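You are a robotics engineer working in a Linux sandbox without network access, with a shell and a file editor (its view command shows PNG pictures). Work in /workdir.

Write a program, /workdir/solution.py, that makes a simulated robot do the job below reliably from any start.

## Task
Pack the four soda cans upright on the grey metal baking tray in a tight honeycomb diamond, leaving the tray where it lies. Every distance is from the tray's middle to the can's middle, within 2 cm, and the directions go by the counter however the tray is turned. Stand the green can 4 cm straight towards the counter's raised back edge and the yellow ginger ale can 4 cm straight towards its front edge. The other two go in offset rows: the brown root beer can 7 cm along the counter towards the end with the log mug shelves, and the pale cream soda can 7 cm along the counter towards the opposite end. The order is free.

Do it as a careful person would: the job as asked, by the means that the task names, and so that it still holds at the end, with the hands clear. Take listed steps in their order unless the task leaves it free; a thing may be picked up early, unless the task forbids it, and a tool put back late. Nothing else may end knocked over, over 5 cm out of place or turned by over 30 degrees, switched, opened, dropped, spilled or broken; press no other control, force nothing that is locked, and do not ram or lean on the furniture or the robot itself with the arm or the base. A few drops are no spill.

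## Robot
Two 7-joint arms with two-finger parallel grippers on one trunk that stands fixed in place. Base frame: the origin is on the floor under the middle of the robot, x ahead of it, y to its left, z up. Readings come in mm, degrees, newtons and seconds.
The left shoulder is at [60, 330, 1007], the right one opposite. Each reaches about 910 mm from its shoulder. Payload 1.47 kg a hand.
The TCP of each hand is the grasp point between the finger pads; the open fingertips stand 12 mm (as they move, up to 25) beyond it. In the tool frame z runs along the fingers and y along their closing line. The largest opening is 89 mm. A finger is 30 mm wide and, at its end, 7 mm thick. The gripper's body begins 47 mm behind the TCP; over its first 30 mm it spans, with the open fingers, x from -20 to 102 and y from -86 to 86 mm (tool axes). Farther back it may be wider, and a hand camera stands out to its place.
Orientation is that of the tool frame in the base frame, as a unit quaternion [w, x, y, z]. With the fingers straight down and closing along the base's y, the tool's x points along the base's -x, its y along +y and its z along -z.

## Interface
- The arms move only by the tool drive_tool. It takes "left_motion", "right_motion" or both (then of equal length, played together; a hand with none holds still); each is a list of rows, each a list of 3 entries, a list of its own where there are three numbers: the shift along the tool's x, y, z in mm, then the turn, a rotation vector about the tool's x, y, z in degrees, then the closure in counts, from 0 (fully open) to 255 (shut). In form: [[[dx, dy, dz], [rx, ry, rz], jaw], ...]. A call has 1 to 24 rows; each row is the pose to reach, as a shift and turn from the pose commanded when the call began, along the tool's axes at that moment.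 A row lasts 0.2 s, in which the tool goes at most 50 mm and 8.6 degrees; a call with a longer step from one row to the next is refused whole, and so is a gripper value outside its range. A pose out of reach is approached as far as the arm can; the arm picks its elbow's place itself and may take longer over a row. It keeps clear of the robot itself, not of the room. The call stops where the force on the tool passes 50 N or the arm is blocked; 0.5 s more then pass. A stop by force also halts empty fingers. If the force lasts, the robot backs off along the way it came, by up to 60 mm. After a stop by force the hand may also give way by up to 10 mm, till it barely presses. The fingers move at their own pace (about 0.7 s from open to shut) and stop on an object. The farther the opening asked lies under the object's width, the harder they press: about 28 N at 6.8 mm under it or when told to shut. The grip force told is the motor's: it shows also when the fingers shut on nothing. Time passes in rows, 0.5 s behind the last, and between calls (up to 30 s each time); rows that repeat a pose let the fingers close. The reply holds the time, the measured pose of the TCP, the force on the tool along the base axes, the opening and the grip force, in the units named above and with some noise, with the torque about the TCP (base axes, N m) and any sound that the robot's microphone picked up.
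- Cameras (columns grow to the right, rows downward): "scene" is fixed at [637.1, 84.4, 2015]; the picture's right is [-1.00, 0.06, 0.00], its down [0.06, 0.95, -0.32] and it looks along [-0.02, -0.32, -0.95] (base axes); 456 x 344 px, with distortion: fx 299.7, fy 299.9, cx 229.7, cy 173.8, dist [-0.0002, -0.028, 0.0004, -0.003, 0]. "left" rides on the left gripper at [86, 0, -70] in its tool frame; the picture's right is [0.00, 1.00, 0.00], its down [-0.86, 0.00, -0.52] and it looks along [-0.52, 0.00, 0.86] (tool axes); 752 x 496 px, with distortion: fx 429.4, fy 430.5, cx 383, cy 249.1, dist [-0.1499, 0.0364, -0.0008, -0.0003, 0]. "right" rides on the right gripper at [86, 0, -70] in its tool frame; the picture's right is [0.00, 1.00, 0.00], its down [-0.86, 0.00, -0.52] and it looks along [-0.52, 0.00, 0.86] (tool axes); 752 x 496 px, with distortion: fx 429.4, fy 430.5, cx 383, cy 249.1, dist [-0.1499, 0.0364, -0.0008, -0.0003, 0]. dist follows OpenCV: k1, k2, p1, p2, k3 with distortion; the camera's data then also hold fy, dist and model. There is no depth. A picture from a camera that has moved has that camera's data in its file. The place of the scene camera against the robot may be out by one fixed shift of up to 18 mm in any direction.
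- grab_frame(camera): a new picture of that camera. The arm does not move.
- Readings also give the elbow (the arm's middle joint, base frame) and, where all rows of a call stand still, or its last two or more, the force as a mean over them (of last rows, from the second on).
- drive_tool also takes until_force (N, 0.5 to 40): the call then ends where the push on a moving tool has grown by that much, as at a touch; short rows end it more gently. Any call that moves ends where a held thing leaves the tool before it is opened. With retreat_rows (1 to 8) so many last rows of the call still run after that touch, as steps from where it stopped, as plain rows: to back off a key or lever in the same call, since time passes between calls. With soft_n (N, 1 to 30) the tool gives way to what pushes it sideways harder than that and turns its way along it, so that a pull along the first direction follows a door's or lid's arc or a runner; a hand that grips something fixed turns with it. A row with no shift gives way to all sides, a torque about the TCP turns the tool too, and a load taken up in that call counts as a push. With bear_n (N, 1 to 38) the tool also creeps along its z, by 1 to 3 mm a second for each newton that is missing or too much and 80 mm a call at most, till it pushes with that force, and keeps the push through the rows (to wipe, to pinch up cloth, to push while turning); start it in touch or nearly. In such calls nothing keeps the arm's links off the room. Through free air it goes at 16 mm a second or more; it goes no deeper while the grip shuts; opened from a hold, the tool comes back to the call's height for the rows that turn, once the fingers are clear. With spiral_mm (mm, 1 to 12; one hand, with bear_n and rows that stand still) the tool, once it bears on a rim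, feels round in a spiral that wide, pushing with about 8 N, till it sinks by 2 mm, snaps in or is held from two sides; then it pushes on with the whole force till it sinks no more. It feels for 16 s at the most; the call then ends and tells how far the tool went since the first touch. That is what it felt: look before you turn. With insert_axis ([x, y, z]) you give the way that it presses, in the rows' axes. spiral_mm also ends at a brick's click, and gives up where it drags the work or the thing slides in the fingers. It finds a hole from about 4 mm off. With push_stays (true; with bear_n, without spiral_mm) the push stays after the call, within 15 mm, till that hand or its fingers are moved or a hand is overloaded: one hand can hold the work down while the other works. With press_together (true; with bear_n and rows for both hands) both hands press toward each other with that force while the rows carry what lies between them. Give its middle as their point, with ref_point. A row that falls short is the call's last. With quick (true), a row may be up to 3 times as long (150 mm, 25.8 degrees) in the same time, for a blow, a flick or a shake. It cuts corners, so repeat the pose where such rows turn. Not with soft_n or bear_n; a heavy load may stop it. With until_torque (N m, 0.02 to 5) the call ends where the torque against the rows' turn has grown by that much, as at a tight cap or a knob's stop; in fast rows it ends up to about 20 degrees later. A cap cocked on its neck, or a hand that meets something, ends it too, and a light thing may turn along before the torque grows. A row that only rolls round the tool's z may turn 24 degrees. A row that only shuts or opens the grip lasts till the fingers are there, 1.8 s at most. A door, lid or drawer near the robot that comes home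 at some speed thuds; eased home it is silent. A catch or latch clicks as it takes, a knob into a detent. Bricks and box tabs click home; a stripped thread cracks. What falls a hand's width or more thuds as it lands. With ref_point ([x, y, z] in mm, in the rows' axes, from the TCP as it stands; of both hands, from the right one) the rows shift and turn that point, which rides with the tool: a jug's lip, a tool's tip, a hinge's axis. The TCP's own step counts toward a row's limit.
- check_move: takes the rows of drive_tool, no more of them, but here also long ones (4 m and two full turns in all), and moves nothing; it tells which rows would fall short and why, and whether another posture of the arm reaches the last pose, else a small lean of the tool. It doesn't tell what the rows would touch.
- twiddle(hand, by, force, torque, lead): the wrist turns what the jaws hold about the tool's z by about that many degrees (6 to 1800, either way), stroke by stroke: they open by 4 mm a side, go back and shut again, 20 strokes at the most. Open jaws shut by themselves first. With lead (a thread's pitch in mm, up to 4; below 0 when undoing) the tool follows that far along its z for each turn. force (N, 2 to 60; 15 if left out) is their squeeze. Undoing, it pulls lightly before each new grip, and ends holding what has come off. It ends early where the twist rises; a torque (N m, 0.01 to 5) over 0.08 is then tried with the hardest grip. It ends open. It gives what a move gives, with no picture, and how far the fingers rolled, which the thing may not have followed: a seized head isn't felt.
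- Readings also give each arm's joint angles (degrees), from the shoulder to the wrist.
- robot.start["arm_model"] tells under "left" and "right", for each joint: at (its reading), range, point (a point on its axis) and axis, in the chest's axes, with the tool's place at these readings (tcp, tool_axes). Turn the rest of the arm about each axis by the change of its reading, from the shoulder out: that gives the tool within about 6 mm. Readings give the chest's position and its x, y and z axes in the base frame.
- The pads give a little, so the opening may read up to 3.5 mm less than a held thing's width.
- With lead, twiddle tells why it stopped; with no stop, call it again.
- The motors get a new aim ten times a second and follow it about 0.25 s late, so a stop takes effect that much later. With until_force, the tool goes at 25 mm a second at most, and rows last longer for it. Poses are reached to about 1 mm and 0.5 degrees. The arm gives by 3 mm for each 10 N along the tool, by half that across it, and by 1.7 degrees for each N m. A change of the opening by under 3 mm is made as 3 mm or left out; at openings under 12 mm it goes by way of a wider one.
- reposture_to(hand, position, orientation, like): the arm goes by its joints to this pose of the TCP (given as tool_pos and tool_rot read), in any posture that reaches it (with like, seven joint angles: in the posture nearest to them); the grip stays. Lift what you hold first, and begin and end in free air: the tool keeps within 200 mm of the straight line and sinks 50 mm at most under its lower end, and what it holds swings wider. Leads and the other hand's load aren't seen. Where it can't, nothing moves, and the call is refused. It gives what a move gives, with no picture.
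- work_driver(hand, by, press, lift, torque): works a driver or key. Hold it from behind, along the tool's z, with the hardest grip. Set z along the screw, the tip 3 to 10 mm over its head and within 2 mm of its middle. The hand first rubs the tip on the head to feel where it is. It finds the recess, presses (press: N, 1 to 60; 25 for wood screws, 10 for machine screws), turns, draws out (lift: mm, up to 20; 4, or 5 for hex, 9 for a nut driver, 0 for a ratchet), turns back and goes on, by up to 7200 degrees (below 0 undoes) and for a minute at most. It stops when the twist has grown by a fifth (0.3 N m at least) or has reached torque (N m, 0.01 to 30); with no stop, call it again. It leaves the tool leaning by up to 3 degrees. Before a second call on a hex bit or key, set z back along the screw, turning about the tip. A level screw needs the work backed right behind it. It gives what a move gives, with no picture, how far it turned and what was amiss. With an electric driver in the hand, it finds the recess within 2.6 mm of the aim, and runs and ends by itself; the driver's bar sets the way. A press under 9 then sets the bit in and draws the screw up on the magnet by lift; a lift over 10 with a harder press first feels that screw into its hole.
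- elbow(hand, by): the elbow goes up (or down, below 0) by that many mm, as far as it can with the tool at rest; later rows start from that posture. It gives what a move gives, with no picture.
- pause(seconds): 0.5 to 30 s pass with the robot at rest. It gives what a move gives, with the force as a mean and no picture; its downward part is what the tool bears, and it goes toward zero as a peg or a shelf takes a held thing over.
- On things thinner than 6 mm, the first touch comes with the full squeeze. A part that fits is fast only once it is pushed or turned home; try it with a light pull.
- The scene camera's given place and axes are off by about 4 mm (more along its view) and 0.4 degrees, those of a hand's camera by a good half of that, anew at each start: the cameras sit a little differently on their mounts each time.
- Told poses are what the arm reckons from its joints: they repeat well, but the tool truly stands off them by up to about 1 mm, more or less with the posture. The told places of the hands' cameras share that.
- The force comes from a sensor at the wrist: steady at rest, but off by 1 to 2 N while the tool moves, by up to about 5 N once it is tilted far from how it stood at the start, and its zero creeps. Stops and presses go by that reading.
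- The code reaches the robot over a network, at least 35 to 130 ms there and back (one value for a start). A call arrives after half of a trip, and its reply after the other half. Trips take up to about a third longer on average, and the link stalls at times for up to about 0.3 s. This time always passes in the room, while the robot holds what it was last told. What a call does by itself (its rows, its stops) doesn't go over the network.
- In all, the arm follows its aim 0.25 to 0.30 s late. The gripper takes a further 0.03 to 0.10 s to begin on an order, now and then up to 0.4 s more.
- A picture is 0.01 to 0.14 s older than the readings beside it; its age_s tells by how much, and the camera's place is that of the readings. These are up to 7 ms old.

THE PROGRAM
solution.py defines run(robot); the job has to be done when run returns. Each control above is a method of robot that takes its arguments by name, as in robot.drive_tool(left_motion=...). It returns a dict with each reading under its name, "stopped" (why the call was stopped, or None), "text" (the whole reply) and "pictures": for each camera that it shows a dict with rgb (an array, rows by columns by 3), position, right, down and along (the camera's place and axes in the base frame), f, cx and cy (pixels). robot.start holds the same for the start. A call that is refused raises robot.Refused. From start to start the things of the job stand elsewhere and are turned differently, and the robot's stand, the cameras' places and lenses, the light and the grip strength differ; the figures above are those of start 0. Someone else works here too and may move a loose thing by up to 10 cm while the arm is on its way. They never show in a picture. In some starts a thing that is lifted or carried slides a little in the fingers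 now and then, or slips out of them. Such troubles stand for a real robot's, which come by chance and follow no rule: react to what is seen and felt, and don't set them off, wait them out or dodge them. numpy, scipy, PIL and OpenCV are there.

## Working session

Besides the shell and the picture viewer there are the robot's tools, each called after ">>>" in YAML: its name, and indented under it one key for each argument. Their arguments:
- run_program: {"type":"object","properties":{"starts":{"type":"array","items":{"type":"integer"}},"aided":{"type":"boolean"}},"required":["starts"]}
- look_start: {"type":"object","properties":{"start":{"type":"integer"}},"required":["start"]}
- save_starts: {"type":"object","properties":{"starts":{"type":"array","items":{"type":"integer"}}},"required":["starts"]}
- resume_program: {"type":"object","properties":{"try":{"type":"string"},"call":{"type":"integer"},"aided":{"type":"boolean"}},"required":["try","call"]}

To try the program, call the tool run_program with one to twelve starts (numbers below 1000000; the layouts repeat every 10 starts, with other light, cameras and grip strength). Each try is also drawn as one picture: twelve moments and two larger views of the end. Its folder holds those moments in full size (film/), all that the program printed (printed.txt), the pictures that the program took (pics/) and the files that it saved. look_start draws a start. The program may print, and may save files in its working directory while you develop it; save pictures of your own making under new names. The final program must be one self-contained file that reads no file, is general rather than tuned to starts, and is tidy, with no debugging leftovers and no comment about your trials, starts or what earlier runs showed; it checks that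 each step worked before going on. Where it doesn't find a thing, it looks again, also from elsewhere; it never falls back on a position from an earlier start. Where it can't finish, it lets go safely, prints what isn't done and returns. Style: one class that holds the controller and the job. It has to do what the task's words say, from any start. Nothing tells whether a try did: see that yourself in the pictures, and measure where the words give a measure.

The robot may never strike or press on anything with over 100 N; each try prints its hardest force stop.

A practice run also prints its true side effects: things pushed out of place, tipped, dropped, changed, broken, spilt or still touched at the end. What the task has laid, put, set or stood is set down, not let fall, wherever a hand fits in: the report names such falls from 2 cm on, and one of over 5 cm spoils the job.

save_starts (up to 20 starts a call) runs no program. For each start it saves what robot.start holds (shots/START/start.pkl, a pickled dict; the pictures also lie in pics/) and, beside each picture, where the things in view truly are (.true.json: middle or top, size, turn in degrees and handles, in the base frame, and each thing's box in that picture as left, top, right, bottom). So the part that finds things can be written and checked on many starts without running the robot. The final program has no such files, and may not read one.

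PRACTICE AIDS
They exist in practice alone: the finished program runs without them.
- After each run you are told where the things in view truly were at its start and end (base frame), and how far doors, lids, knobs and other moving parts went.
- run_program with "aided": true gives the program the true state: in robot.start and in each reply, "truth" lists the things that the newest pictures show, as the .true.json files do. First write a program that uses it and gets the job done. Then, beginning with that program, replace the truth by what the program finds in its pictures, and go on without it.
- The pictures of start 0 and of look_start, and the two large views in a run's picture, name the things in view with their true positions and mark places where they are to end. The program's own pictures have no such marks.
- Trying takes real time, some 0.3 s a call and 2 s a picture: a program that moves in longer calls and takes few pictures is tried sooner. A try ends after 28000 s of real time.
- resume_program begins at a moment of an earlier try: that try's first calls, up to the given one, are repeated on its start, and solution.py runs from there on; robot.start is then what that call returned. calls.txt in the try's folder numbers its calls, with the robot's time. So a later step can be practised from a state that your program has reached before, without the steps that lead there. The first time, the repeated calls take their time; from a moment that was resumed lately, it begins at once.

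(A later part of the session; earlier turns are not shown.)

>>> run_program:
  starts: [300,301,302,303,304,305,306,307,308,309,318,320]
  aided: false

```text
start 300: the program ran to its end; ended at 234 s after 186 calls; force stops 0; side effects: none; picture: runs/021_start300/film.png
truly, at the start (base frame, mm): soda can middle [720.0, -408.0, 971.0], turned 0.0 degrees; baking sheet top [819.0, -131.0, 914.0], turned 90.0 degrees; soda can middle [720.0, 152.0, 971.0], turned 0.0 degrees; soda can middle [599.0, -410.0, 971.0], turned -9.0 degrees; soda can middle [602.0, 165.0, 971.0], turned -8.0 degrees
truly, at the end (base frame, mm): soda can middle [860.0, -129.0, 975.0], turned 44.0 degrees; baking sheet top [819.0, -131.0, 914.0], turned 90.0 degrees; soda can middle [777.0, -130.0, 975.0], turned -39.0 degrees; soda can middle [819.0, -56.0, 975.0], turned -20.0 degrees; soda can middle [820.0, -203.0, 975.0], turned -21.0 degrees
truly, parts that move: sideboard right drawer slides from 0 (shut) to 384 (open) mm: 0 at the start, 0 to 0 on the way, 0 at the end; sideboard left drawer slides from 0 (shut) to 384 (open) mm: 0 at the start, 0 to 0 on the way, 0 at the end; coffee cabinet right drawer slides from 0 (shut) to 384 (open) mm: 0 at the start, 0 to 0 on the way, 0 at the end
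All four cans stand in their places.

start 301: the program ran to its end; ended at 267 s after 205 calls; force stops 0; side effects: none; picture: runs/021_start301/film.png
truly, at the start (base frame, mm): soda can middle [720.0, -183.0, 971.0], turned 0.0 degrees; baking sheet top [871.0, 119.0, 914.0], turned 90.0 degrees; soda can middle [720.0, 377.0, 971.0], turned 0.0 degrees; soda can middle [598.0, -209.0, 971.0], turned 8.0 degrees; soda can middle [613.0, 381.0, 971.0], turned -84.0 degrees
truly, at the end (base frame, mm): soda can middle [914.0, 122.0, 975.0], turned 73.0 degrees; baking sheet top [871.0, 119.0, 914.0], turned 90.0 degrees; soda can middle [828.0, 122.0, 975.0], turned -7.0 degrees; soda can middle [872.0, 195.0, 975.0], turned 34.0 degrees; soda can middle [866.0, 49.0, 975.0], turned -81.0 degrees
truly, parts that move: sideboard left drawer slides from 0 (shut) to 384 (open) mm: 0 at the start, 0 to 0 on the way, 0 at the end; coffee cabinet right drawer slides from 0 (shut) to 384 (open) mm: 0 at the start, 0 to 0 on the way, 0 at the end
All four cans stand in their places.

start 302: the program ran to its end; ended at 234 s after 195 calls; force stops 0; side effects: none; picture: runs/021_start302/film.png
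truly, at the start (base frame, mm): soda can middle [701.0, -272.0, 971.0], turned -82.0 degrees; baking sheet top [786.0, -10.0, 914.0], turned 90.0 degrees; soda can middle [709.0, 280.0, 971.0], turned 0.0 degrees; soda can middle [579.0, -270.0, 971.0], turned 0.0 degrees; soda can middle [579.0, 270.0, 971.0], turned 0.0 degrees
truly, at the end (base frame, mm): soda can middle [829.0, -7.0, 975.0], turned -93.0 degrees; soda can middle [744.0, -8.0, 975.0], turned 9.0 degrees; soda can middle [785.0, 66.0, 975.0], turned 30.0 degrees; soda can middle [789.0, -79.0, 975.0], turned -23.0 degrees
truly, parts that move: sideboard right drawer slides from 0 (shut) to 384 (open) mm: 0 at the start, 0 to 0 on the way, 0 at the end; sideboard left drawer slides from 0 (shut) to 384 (open) mm: 0 at the start, 0 to 0 on the way, 0 at the end; coffee cabinet right drawer slides from 0 (shut) to 384 (open) mm: 0 at the start, 0 to 0 on the way, 0 at the end
All four cans stand in their places.

start 303: the program ran to its end; ended at 239 s after 189 calls; force stops 0; side effects: none; picture: runs/021_start303/film.png
truly, at the start (base frame, mm): soda can middle [720.0, -456.0, 971.0], turned 0.0 degrees; baking sheet top [795.0, -195.0, 914.0], turned 90.0 degrees; soda can middle [720.0, 104.0, 971.0], turned 0.0 degrees; soda can middle [600.0, -469.0, 971.0], turned -178.0 degrees; soda can middle [627.0, 99.0, 971.0], turned 176.0 degrees
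truly, at the end (base frame, mm): soda can middle [835.0, -197.0, 975.0], turned 79.0 degrees; baking sheet top [795.0, -195.0, 914.0], turned 90.0 degrees; soda can middle [749.0, -197.0, 975.0], turned -32.0 degrees; soda can middle [792.0, -124.0, 975.0], turned -178.0 degrees; soda can middle [792.0, -270.0, 975.0], turned 159.0 degrees
truly, parts that move: sideboard right drawer slides from 0 (shut) to 384 (open) mm: 0 at the start, 0 to 0 on the way, 0 at the end; sideboard left drawer slides from 0 (shut) to 384 (open) mm: 0 at the start, 0 to 0 on the way, 0 at the end
All four cans stand in their places.

start 304: the program ran to its end; ended at 234 s after 195 calls; force stops 0; side effects: none; picture: runs/021_start304/film.png
truly, at the start (base frame, mm): soda can middle [720.0, -245.0, 971.0], turned 0.0 degrees; baking sheet top [762.0, 23.0, 914.0], turned 90.0 degrees; soda can middle [720.0, 315.0, 971.0], turned 0.0 degrees; soda can middle [590.0, -235.0, 971.0], turned 0.0 degrees; soda can middle [580.0, 296.0, 971.0], turned -97.0 degrees
truly, at the end (base frame, mm): soda can middle [806.0, 27.0, 975.0], turned -19.0 degrees; baking sheet top [762.0, 23.0, 914.0], turned 90.0 degrees; soda can middle [722.0, 25.0, 975.0], turned -2.0 degrees; soda can middle [766.0, 97.0, 975.0], turned 29.0 degrees; soda can middle [764.0, -48.0, 975.0], turned -121.0 degrees
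truly, parts that move: sideboard right drawer slides from 0 (shut) to 384 (open) mm: 0 at the start, 0 to 0 on the way, 0 at the end; sideboard left drawer slides from 0 (shut) to 384 (open) mm: 0 at the start, 0 to 0 on the way, 0 at the end; coffee cabinet right drawer slides from 0 (shut) to 384 (open) mm: 0 at the start, 0 to 0 on the way, 0 at the end
All four cans stand in their places.

start 305: the program ran to its end; ended at 238 s after 195 calls; force stops 0; side effects: none; picture: runs/021_start305/film.png
truly, at the start (base frame, mm): soda can middle [720.0, -255.0, 971.0], turned 0.0 degrees; baking sheet top [763.0, 26.0, 914.0], turned 90.0 degrees; soda can middle [731.0, 294.0, 971.0], turned -95.0 degrees; soda can middle [590.0, -245.0, 971.0], turned 0.0 degrees; soda can middle [595.0, 310.0, 971.0], turned -2.0 degrees
truly, at the end (base frame, mm): soda can middle [808.0, 25.0, 975.0], turned -17.0 degrees; baking sheet top [763.0, 26.0, 914.0], turned 90.0 degrees; soda can middle [722.0, 25.0, 975.0], turned -87.0 degrees; soda can middle [764.0, 99.0, 975.0], turned 32.0 degrees; soda can middle [765.0, -49.0, 975.0], turned -24.0 degrees
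truly, parts that move: sideboard left drawer slides from 0 (shut) to 384 (open) mm: 0 at the start, 0 to 0 on the way, 0 at the end; sideboard right drawer slides from 0 (shut) to 384 (open) mm: 0 at the start, 0 to 0 on the way, 0 at the end; coffee cabinet right drawer slides from 0 (shut) to 384 (open) mm: 0 at the start, 0 to 0 on the way, 0 at the end
All four cans stand in their places.

start 306: the program ran to its end; ended at 313 s after 249 calls; force stops 0; side effects: none; picture: runs/021_start306/film.png
truly, at the start (base frame, mm): soda can middle [720.0, -259.0, 971.0], turned 0.0 degrees; baking sheet top [812.0, 28.0, 914.0], turned 90.0 degrees; soda can middle [720.0, 301.0, 971.0], turned 0.0 degrees; soda can middle [607.0, -247.0, 971.0], turned 9.0 degrees; soda can middle [607.0, 306.0, 971.0], turned -99.0 degrees
truly, at the end (base frame, mm): soda can middle [856.0, 28.0, 975.0], turned 30.0 degrees; baking sheet top [812.0, 28.0, 914.0], turned 90.0 degrees; soda can middle [772.0, 28.0, 975.0], turned -1.0 degrees; soda can middle [814.0, 103.0, 975.0], turned 43.0 degrees; soda can middle [814.0, -45.0, 975.0], turned -124.0 degrees
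truly, parts that move: sideboard left drawer slides from 0 (shut) to 384 (open) mm: 0 at the start, 0 to 0 on the way, 0 at the end; sideboard right drawer slides from 0 (shut) to 384 (open) mm: 0 at the start, 0 to 0 on the way, 0 at the end; coffee cabinet right drawer slides from 0 (shut) to 384 (open) mm: 0 at the start, 0 to 0 on the way, 0 at the end
All four cans stand in their places.

start 307: the program ran to its end; ended at 257 s after 208 calls; force stops 0; side effects: none; picture: runs/021_start307/film.png
truly, at the start (base frame, mm): soda can middle [720.0, -459.0, 971.0], turned 0.0 degrees; baking sheet top [730.0, -175.0, 914.0], turned 90.0 degrees; soda can middle [720.0, 101.0, 971.0], turned 0.0 degrees; soda can middle [591.0, -485.0, 971.0], turned 92.0 degrees; soda can middle [590.0, 91.0, 971.0], turned 0.0 degrees
truly, at the end (base frame, mm): soda can middle [771.0, -171.0, 975.0], turned 81.0 degrees; baking sheet top [730.0, -175.0, 914.0], turned 90.0 degrees; soda can middle [686.0, -173.0, 975.0], turned 19.0 degrees; soda can middle [728.0, -99.0, 975.0], turned 94.0 degrees; soda can middle [729.0, -244.0, 975.0], turned -27.0 degrees
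truly, parts that move: sideboard right drawer slides from 0 (shut) to 384 (open) mm: 0 at the start, 0 to 0 on the way, 0 at the end; sideboard left drawer slides from 0 (shut) to 384 (open) mm: 0 at the start, 0 to 0 on the way, 0 at the end; coffee cabinet right drawer slides from 0 (shut) to 384 (open) mm: 0 at the start, 0 to 0 on the way, 0 at the end
All four cans stand in their places.

start 308: the program ran to its end; ended at 263 s after 214 calls; force stops 0; side effects: none; picture: runs/021_start308/film.png
truly, at the start (base frame, mm): soda can middle [720.0, -242.0, 971.0], turned 0.0 degrees; baking sheet top [801.0, 54.0, 914.0], turned 90.0 degrees; soda can middle [709.0, 302.0, 971.0], turned -172.0 degrees; soda can middle [590.0, -232.0, 971.0], turned 0.0 degrees; soda can middle [590.0, 308.0, 971.0], turned 0.0 degrees
truly, at the end (base frame, mm): soda can middle [841.0, 52.0, 975.0], turned -50.0 degrees; soda can middle [756.0, 52.0, 975.0], turned -164.0 degrees; soda can middle [798.0, 126.0, 975.0], turned 24.0 degrees; soda can middle [802.0, -21.0, 975.0], turned -25.0 degrees
truly, parts that move: sideboard left drawer slides from 0 (shut) to 384 (open) mm: 0 at the start, 0 to 0 on the way, 0 at the end; sideboard right drawer slides from 0 (shut) to 384 (open) mm: 0 at the start, 0 to 0 on the way, 0 at the end; coffee cabinet right drawer slides from 0 (shut) to 384 (open) mm: 0 at the start, 0 to 0 on the way, 0 at the end
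All four cans stand in their places.

start 309: the program ran to its end; ended at 248 s after 189 calls; force stops 0; side effects: none; picture: runs/021_start309/film.png
truly, at the start (base frame, mm): soda can middle [720.0, -497.0, 971.0], turned 0.0 degrees; baking sheet top [762.0, -223.0, 914.0], turned 90.0 degrees; soda can middle [698.0, 41.0, 971.0], turned 82.0 degrees; soda can middle [590.0, -487.0, 971.0], turned 0.0 degrees; soda can middle [590.0, 53.0, 971.0], turned 0.0 degrees
truly, at the end (base frame, mm): soda can middle [805.0, -222.0, 975.0], turned 56.0 degrees; baking sheet top [762.0, -223.0, 914.0], turned 90.0 degrees; soda can middle [717.0, -223.0, 975.0], turned 42.0 degrees; soda can middle [762.0, -148.0, 975.0], turned 1.0 degrees; soda can middle [763.0, -296.0, 975.0], turned -14.0 degrees
truly, parts that move: sideboard right drawer slides from 0 (shut) to 384 (open) mm: 0 at the start, 0 to 0 on the way, 0 at the end; sideboard left drawer slides from 0 (shut) to 384 (open) mm: 0 at the start, 0 to 0 on the way, 0 at the end
All four cans stand in their places.

start 318: the program ran to its end; ended at 279 s after 220 calls; force stops 0; side effects: none; picture: runs/021_start318/film.png
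truly, at the start (base frame, mm): soda can middle [720.0, -242.0, 971.0], turned 0.0 degrees; baking sheet top [801.0, 54.0, 914.0], turned 90.0 degrees; soda can middle [709.0, 302.0, 971.0], turned -172.0 degrees; soda can middle [590.0, -232.0, 971.0], turned 0.0 degrees; soda can middle [590.0, 308.0, 971.0], turned 0.0 degrees
truly, at the end (base frame, mm): soda can middle [845.0, 52.0, 975.0], turned -46.0 degrees; baking sheet top [801.0, 54.0, 914.0], turned 90.0 degrees; soda can middle [758.0, 53.0, 975.0], turned -172.0 degrees; soda can middle [802.0, 127.0, 975.0], turned 21.0 degrees; soda can middle [803.0, -20.0, 975.0], turned -21.0 degrees
truly, parts that move: sideboard left drawer slides from 0 (shut) to 384 (open) mm: 0 at the start, 0 to 0 on the way, 0 at the end; sideboard right drawer slides from 0 (shut) to 384 (open) mm: 0 at the start, 0 to 0 on the way, 0 at the end; coffee cabinet right drawer slides from 0 (shut) to 384 (open) mm: 0 at the start, 0 to 0 on the way, 0 at the end
All four cans stand in their places.

start 320: the program ran to its end; ended at 239 s after 183 calls; force stops 0; side effects: none; picture: runs/021_start320/film.png
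truly, at the start (base frame, mm): soda can middle [720.0, -408.0, 971.0], turned 0.0 degrees; baking sheet top [819.0, -131.0, 914.0], turned 90.0 degrees; soda can middle [720.0, 152.0, 971.0], turned 0.0 degrees; soda can middle [599.0, -410.0, 971.0], turned -9.0 degrees; soda can middle [602.0, 165.0, 971.0], turned -8.0 degrees
truly, at the end (base frame, mm): soda can middle [863.0, -128.0, 975.0], turned 49.0 degrees; soda can middle [775.0, -128.0, 975.0], turned -38.0 degrees; soda can middle [818.0, -53.0, 975.0], turned -16.0 degrees; soda can middle [818.0, -202.0, 975.0], turned -30.0 degrees
truly, parts that move: sideboard right drawer slides from 0 (shut) to 384 (open) mm: 0 at the start, 0 to 0 on the way, 0 at the end; sideboard left drawer slides from 0 (shut) to 384 (open) mm: 0 at the start, 0 to 0 on the way, 0 at the end; coffee cabinet right drawer slides from 0 (shut) to 384 (open) mm: 0 at the start, 0 to 0 on the way, 0 at the end
All four cans stand in their places.
```

```bash
cd /workdir; cmp final.py solution.py && echo "solution.py is the clean build"; python - <<'E'
import numpy as np
R={300:((819,-131),[(860,-129),(777,-130),(819,-56),(820,-203)]),
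301:((871,119),[(914,122),(828,122),(872,195),(866,49)]),
302:((786,-10),[(829,-7),(744,-8),(785,66),(789,-79)]),
303:((795,-195),[(835,-197),(749,-197),(792,-124),(792,-270)]),
304:((762,23),[(806,27),(722,25),(766,97),(764,-48)]),
305:((763,26),[(808,25),(722,25),(764,99),(765,-49)]),
306:((812,28),[(856,28),(772,28),(814,103),(814,-45)]),
307:((730,-175),[(771,-171),(686,-173),(728,-99),(729,-244)]),
308:((801,54),[(841,52),(756,52),(798,126),(802,-21)]),
309:((762,-223),[(805,-222),(717,-223),(762,-148),(763,-296)]),
318:((801,54),[(845,52),(758,53),(802,127),(803,-20)]),
320:((819,-131),[(863,-128),(775,-128),(818,-53),(818,-202)])}
G=np.array([(40,0),(-40,0),(0,70),(0,-70)])
for s,(t,c) in R.items():
    print(s,np.round(np.linalg.norm(np.array(c)-t-G,axis=1),1))
E
ls runs/021_start306; head -30 runs/021_start306/calls.txt; for d in runs/021_*; do echo $d $(grep -c -i -E "thud|sound|left the tool|slipp" $d/calls.txt); done
```

```text
solution.py is the clean build
300 [2.2 2.2 5.  2.2]
301 [4.2 4.2 6.1 5. ]
302 [4.2 2.8 6.1 3.2]
303 [2.  6.3 3.2 5.8]
304 [5.7 2.  5.7 2.2]
305 [5.1 1.4 3.2 5.4]
306 [4.  0.  5.4 3.6]
307 [4.1 4.5 6.3 1.4]
308 [2.  5.4 3.6 5.1]
309 [3.2 5.  5.  3.2]
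318 [4.5 3.2 3.2 4.5]
320 [5.  5.  8.1 1.4]
calls.txt
film
film.png
pics
printed.txt
solution.py
1 0.1 s grab_frame
2 3.8 s reposture_to
3 7.2 s reposture_to
4 7.2 s grab_frame
5 7.3 s grab_frame
6 15.7 s drive_tool
7 15.7 s grab_frame
8 15.8 s grab_frame
9 20.7 s drive_tool
10 20.8 s grab_frame
11 22.9 s drive_tool
12 23.0 s grab_frame
13 24.6 s drive_tool
14 24.7 s grab_frame
15 25.3 s grab_frame
16 27.5 s drive_tool
17 27.6 s grab_frame
18 28.3 s grab_frame
19 30.4 s drive_tool
20 30.7 s grab_frame
21 31.4 s grab_frame
22 33.8 s drive_tool
23 33.9 s grab_frame
24 34.5 s grab_frame
25 36.6 s drive_tool
26 36.7 s grab_frame
27 37.5 s grab_frame
28 39.3 s drive_tool
29 39.4 s grab_frame
30 40.1 s grab_frame
runs/021_start300 0
runs/021_start301 0
runs/021_start302 0
runs/021_start303 0
runs/021_start304 0
runs/021_start305 0
runs/021_start306 0
runs/021_start307 0
runs/021_start308 0
runs/021_start309 0
runs/021_start318 0
runs/021_start320 0
```

View /workdir/runs/021_start306/film.png

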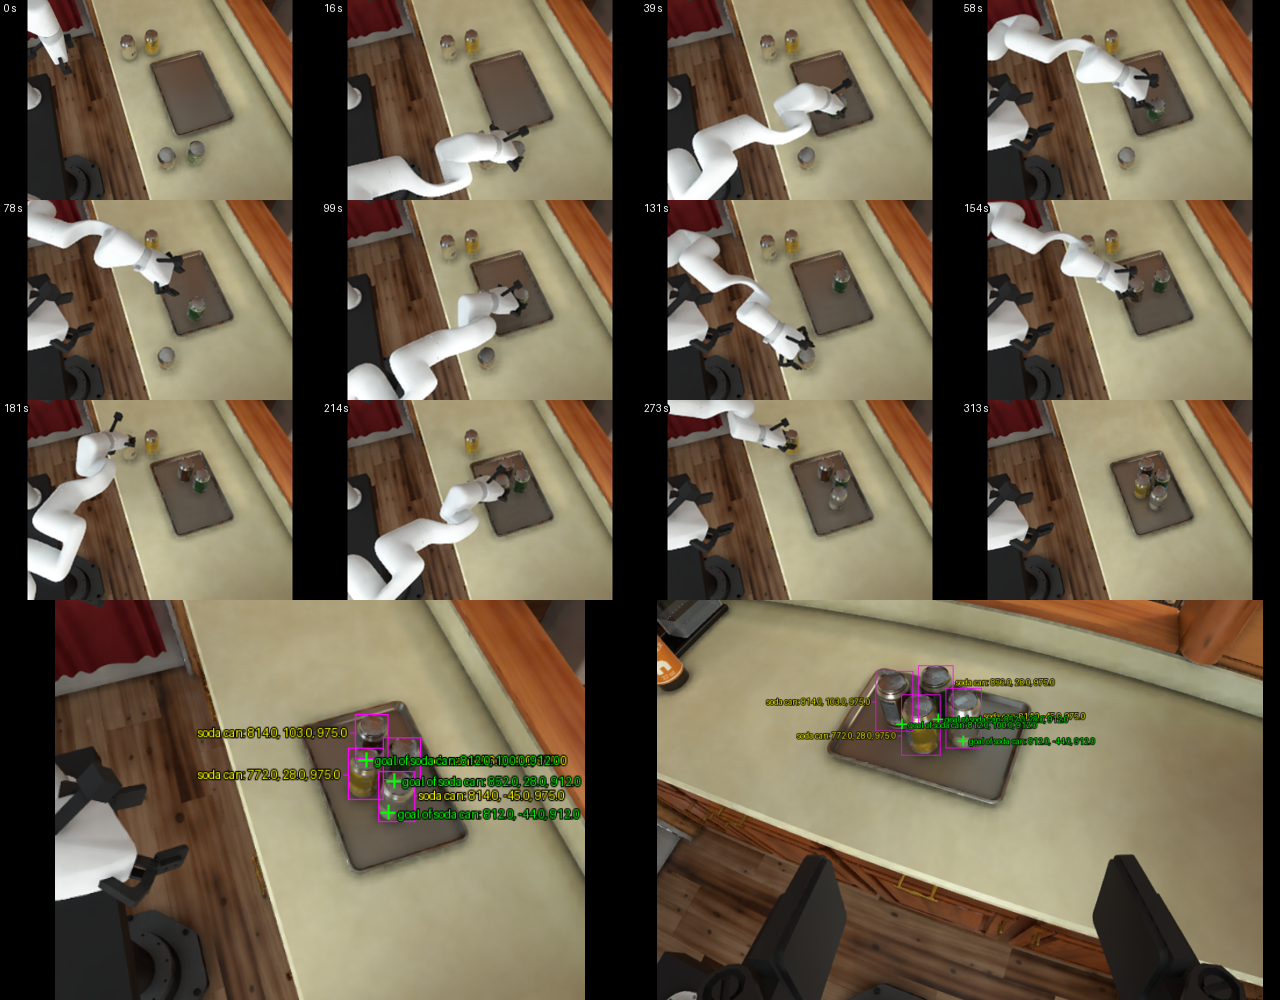

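View /workdir/runs/021_start302/film.png

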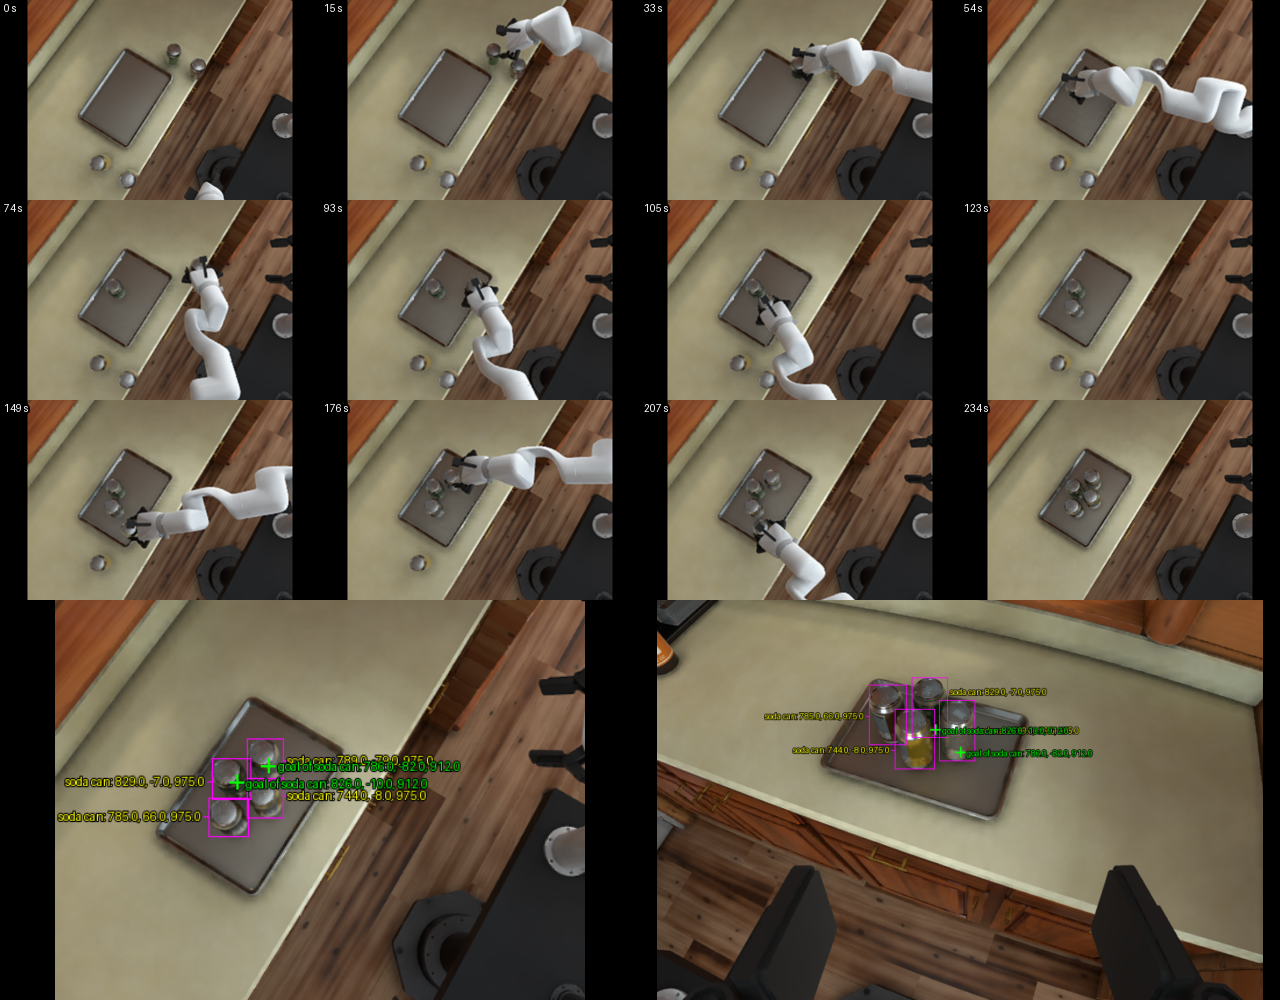

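```bash
cd /workdir; for d in runs/021_*; do echo $d repostures $(grep -c reposture_to $d/calls.txt) $(cmp -s $d/solution.py solution.py && echo same-file); done
```

```text
runs/021_start300 repostures 6 same-file
runs/021_start301 repostures 7 same-file
runs/021_start302 repostures 6 same-file
runs/021_start303 repostures 6 same-file
runs/021_start304 repostures 6 same-file
runs/021_start305 repostures 6 same-file
runs/021_start306 repostures 9 same-file
runs/021_start307 repostures 7 same-file
runs/021_start308 repostures 7 same-file
runs/021_start309 repostures 6 same-file
runs/021_start318 repostures 7 same-file
runs/021_start320 repostures 6 same-file
```

View /workdir/runs/021_start308/film.png

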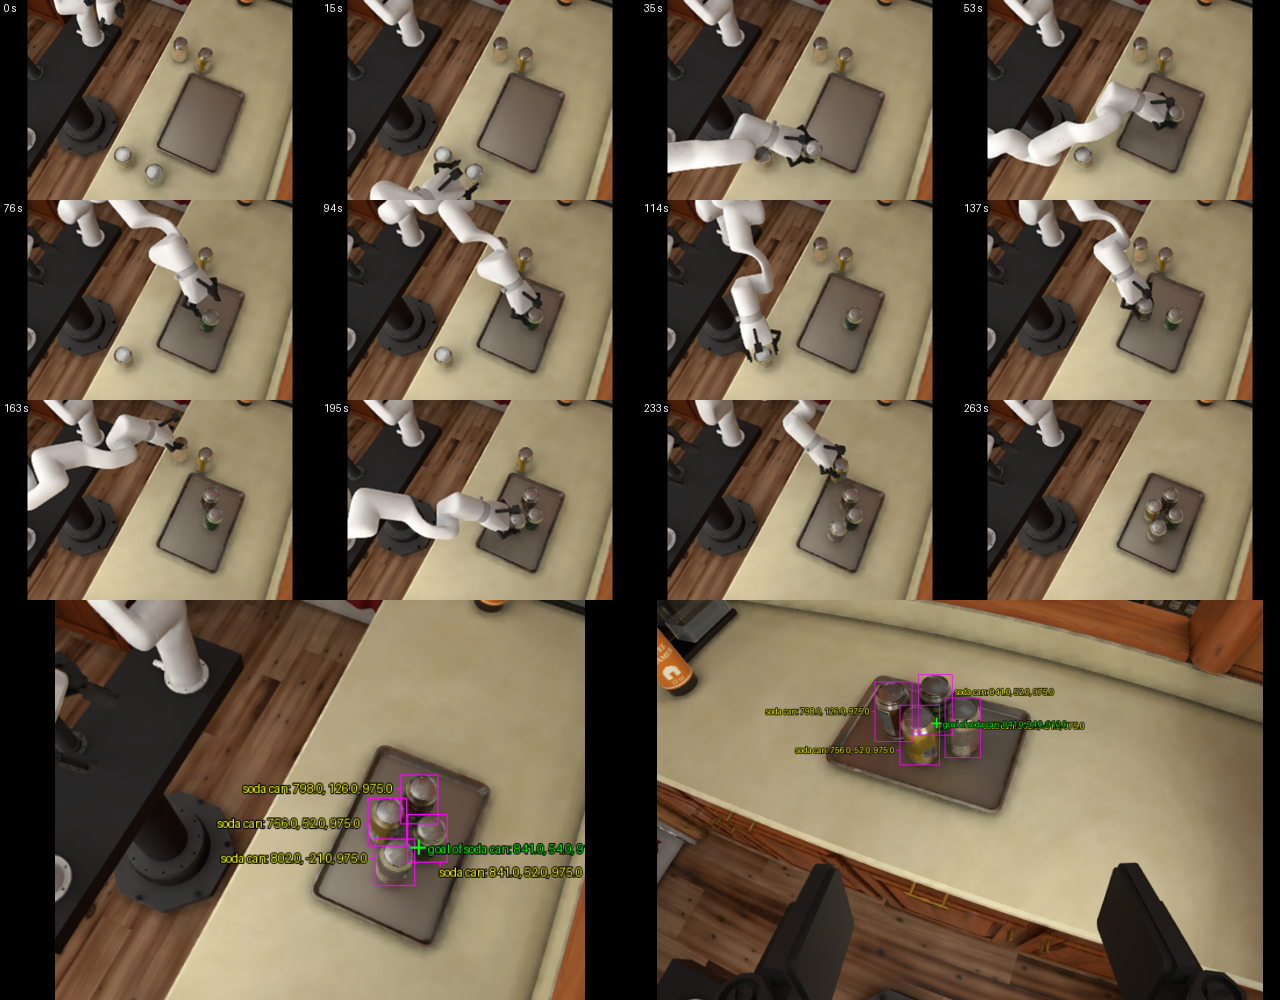

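View /workdir/runs/021_start320/film.png

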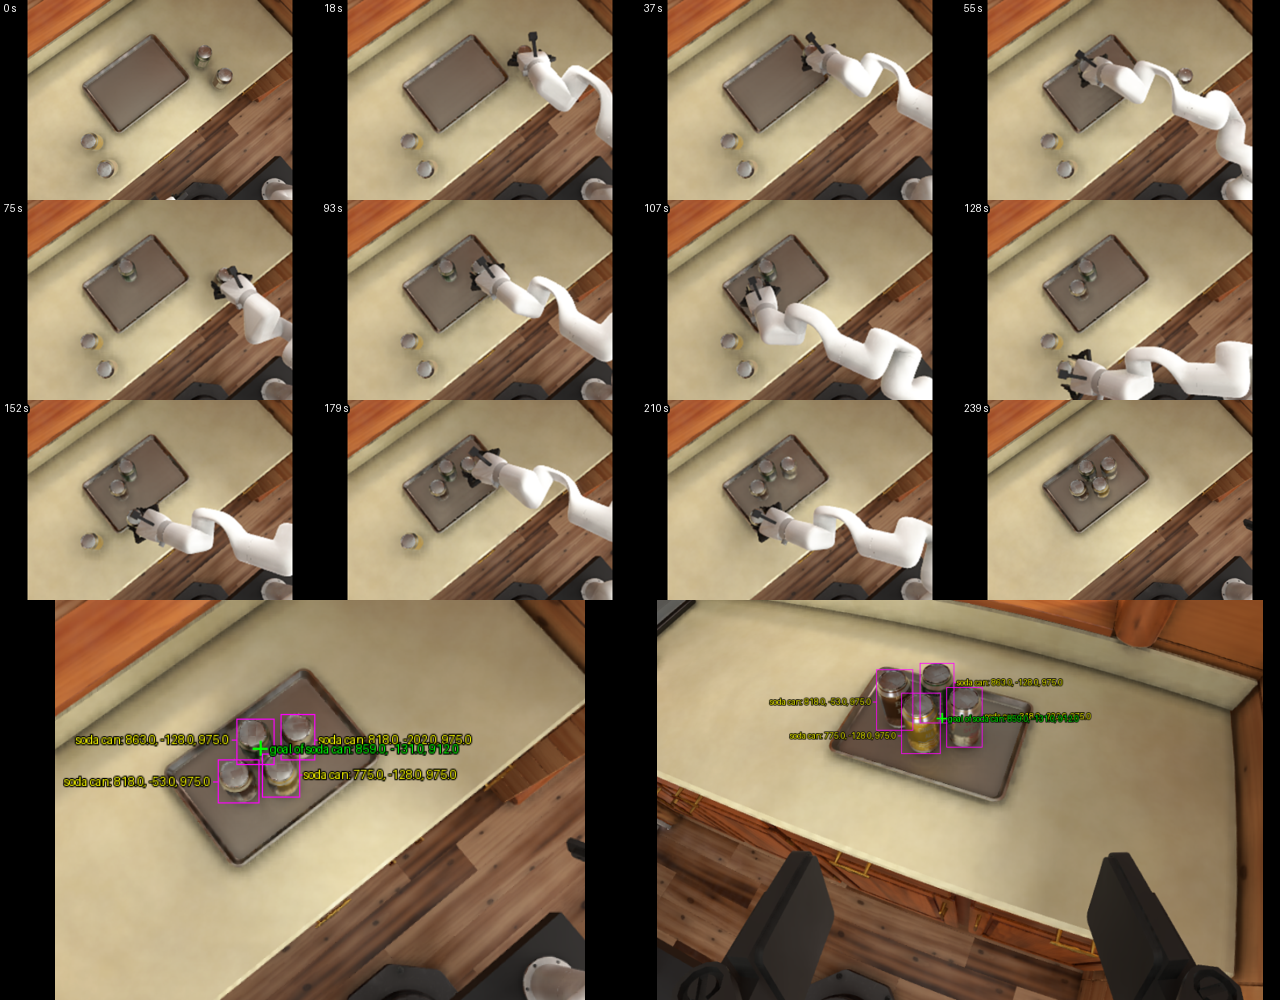

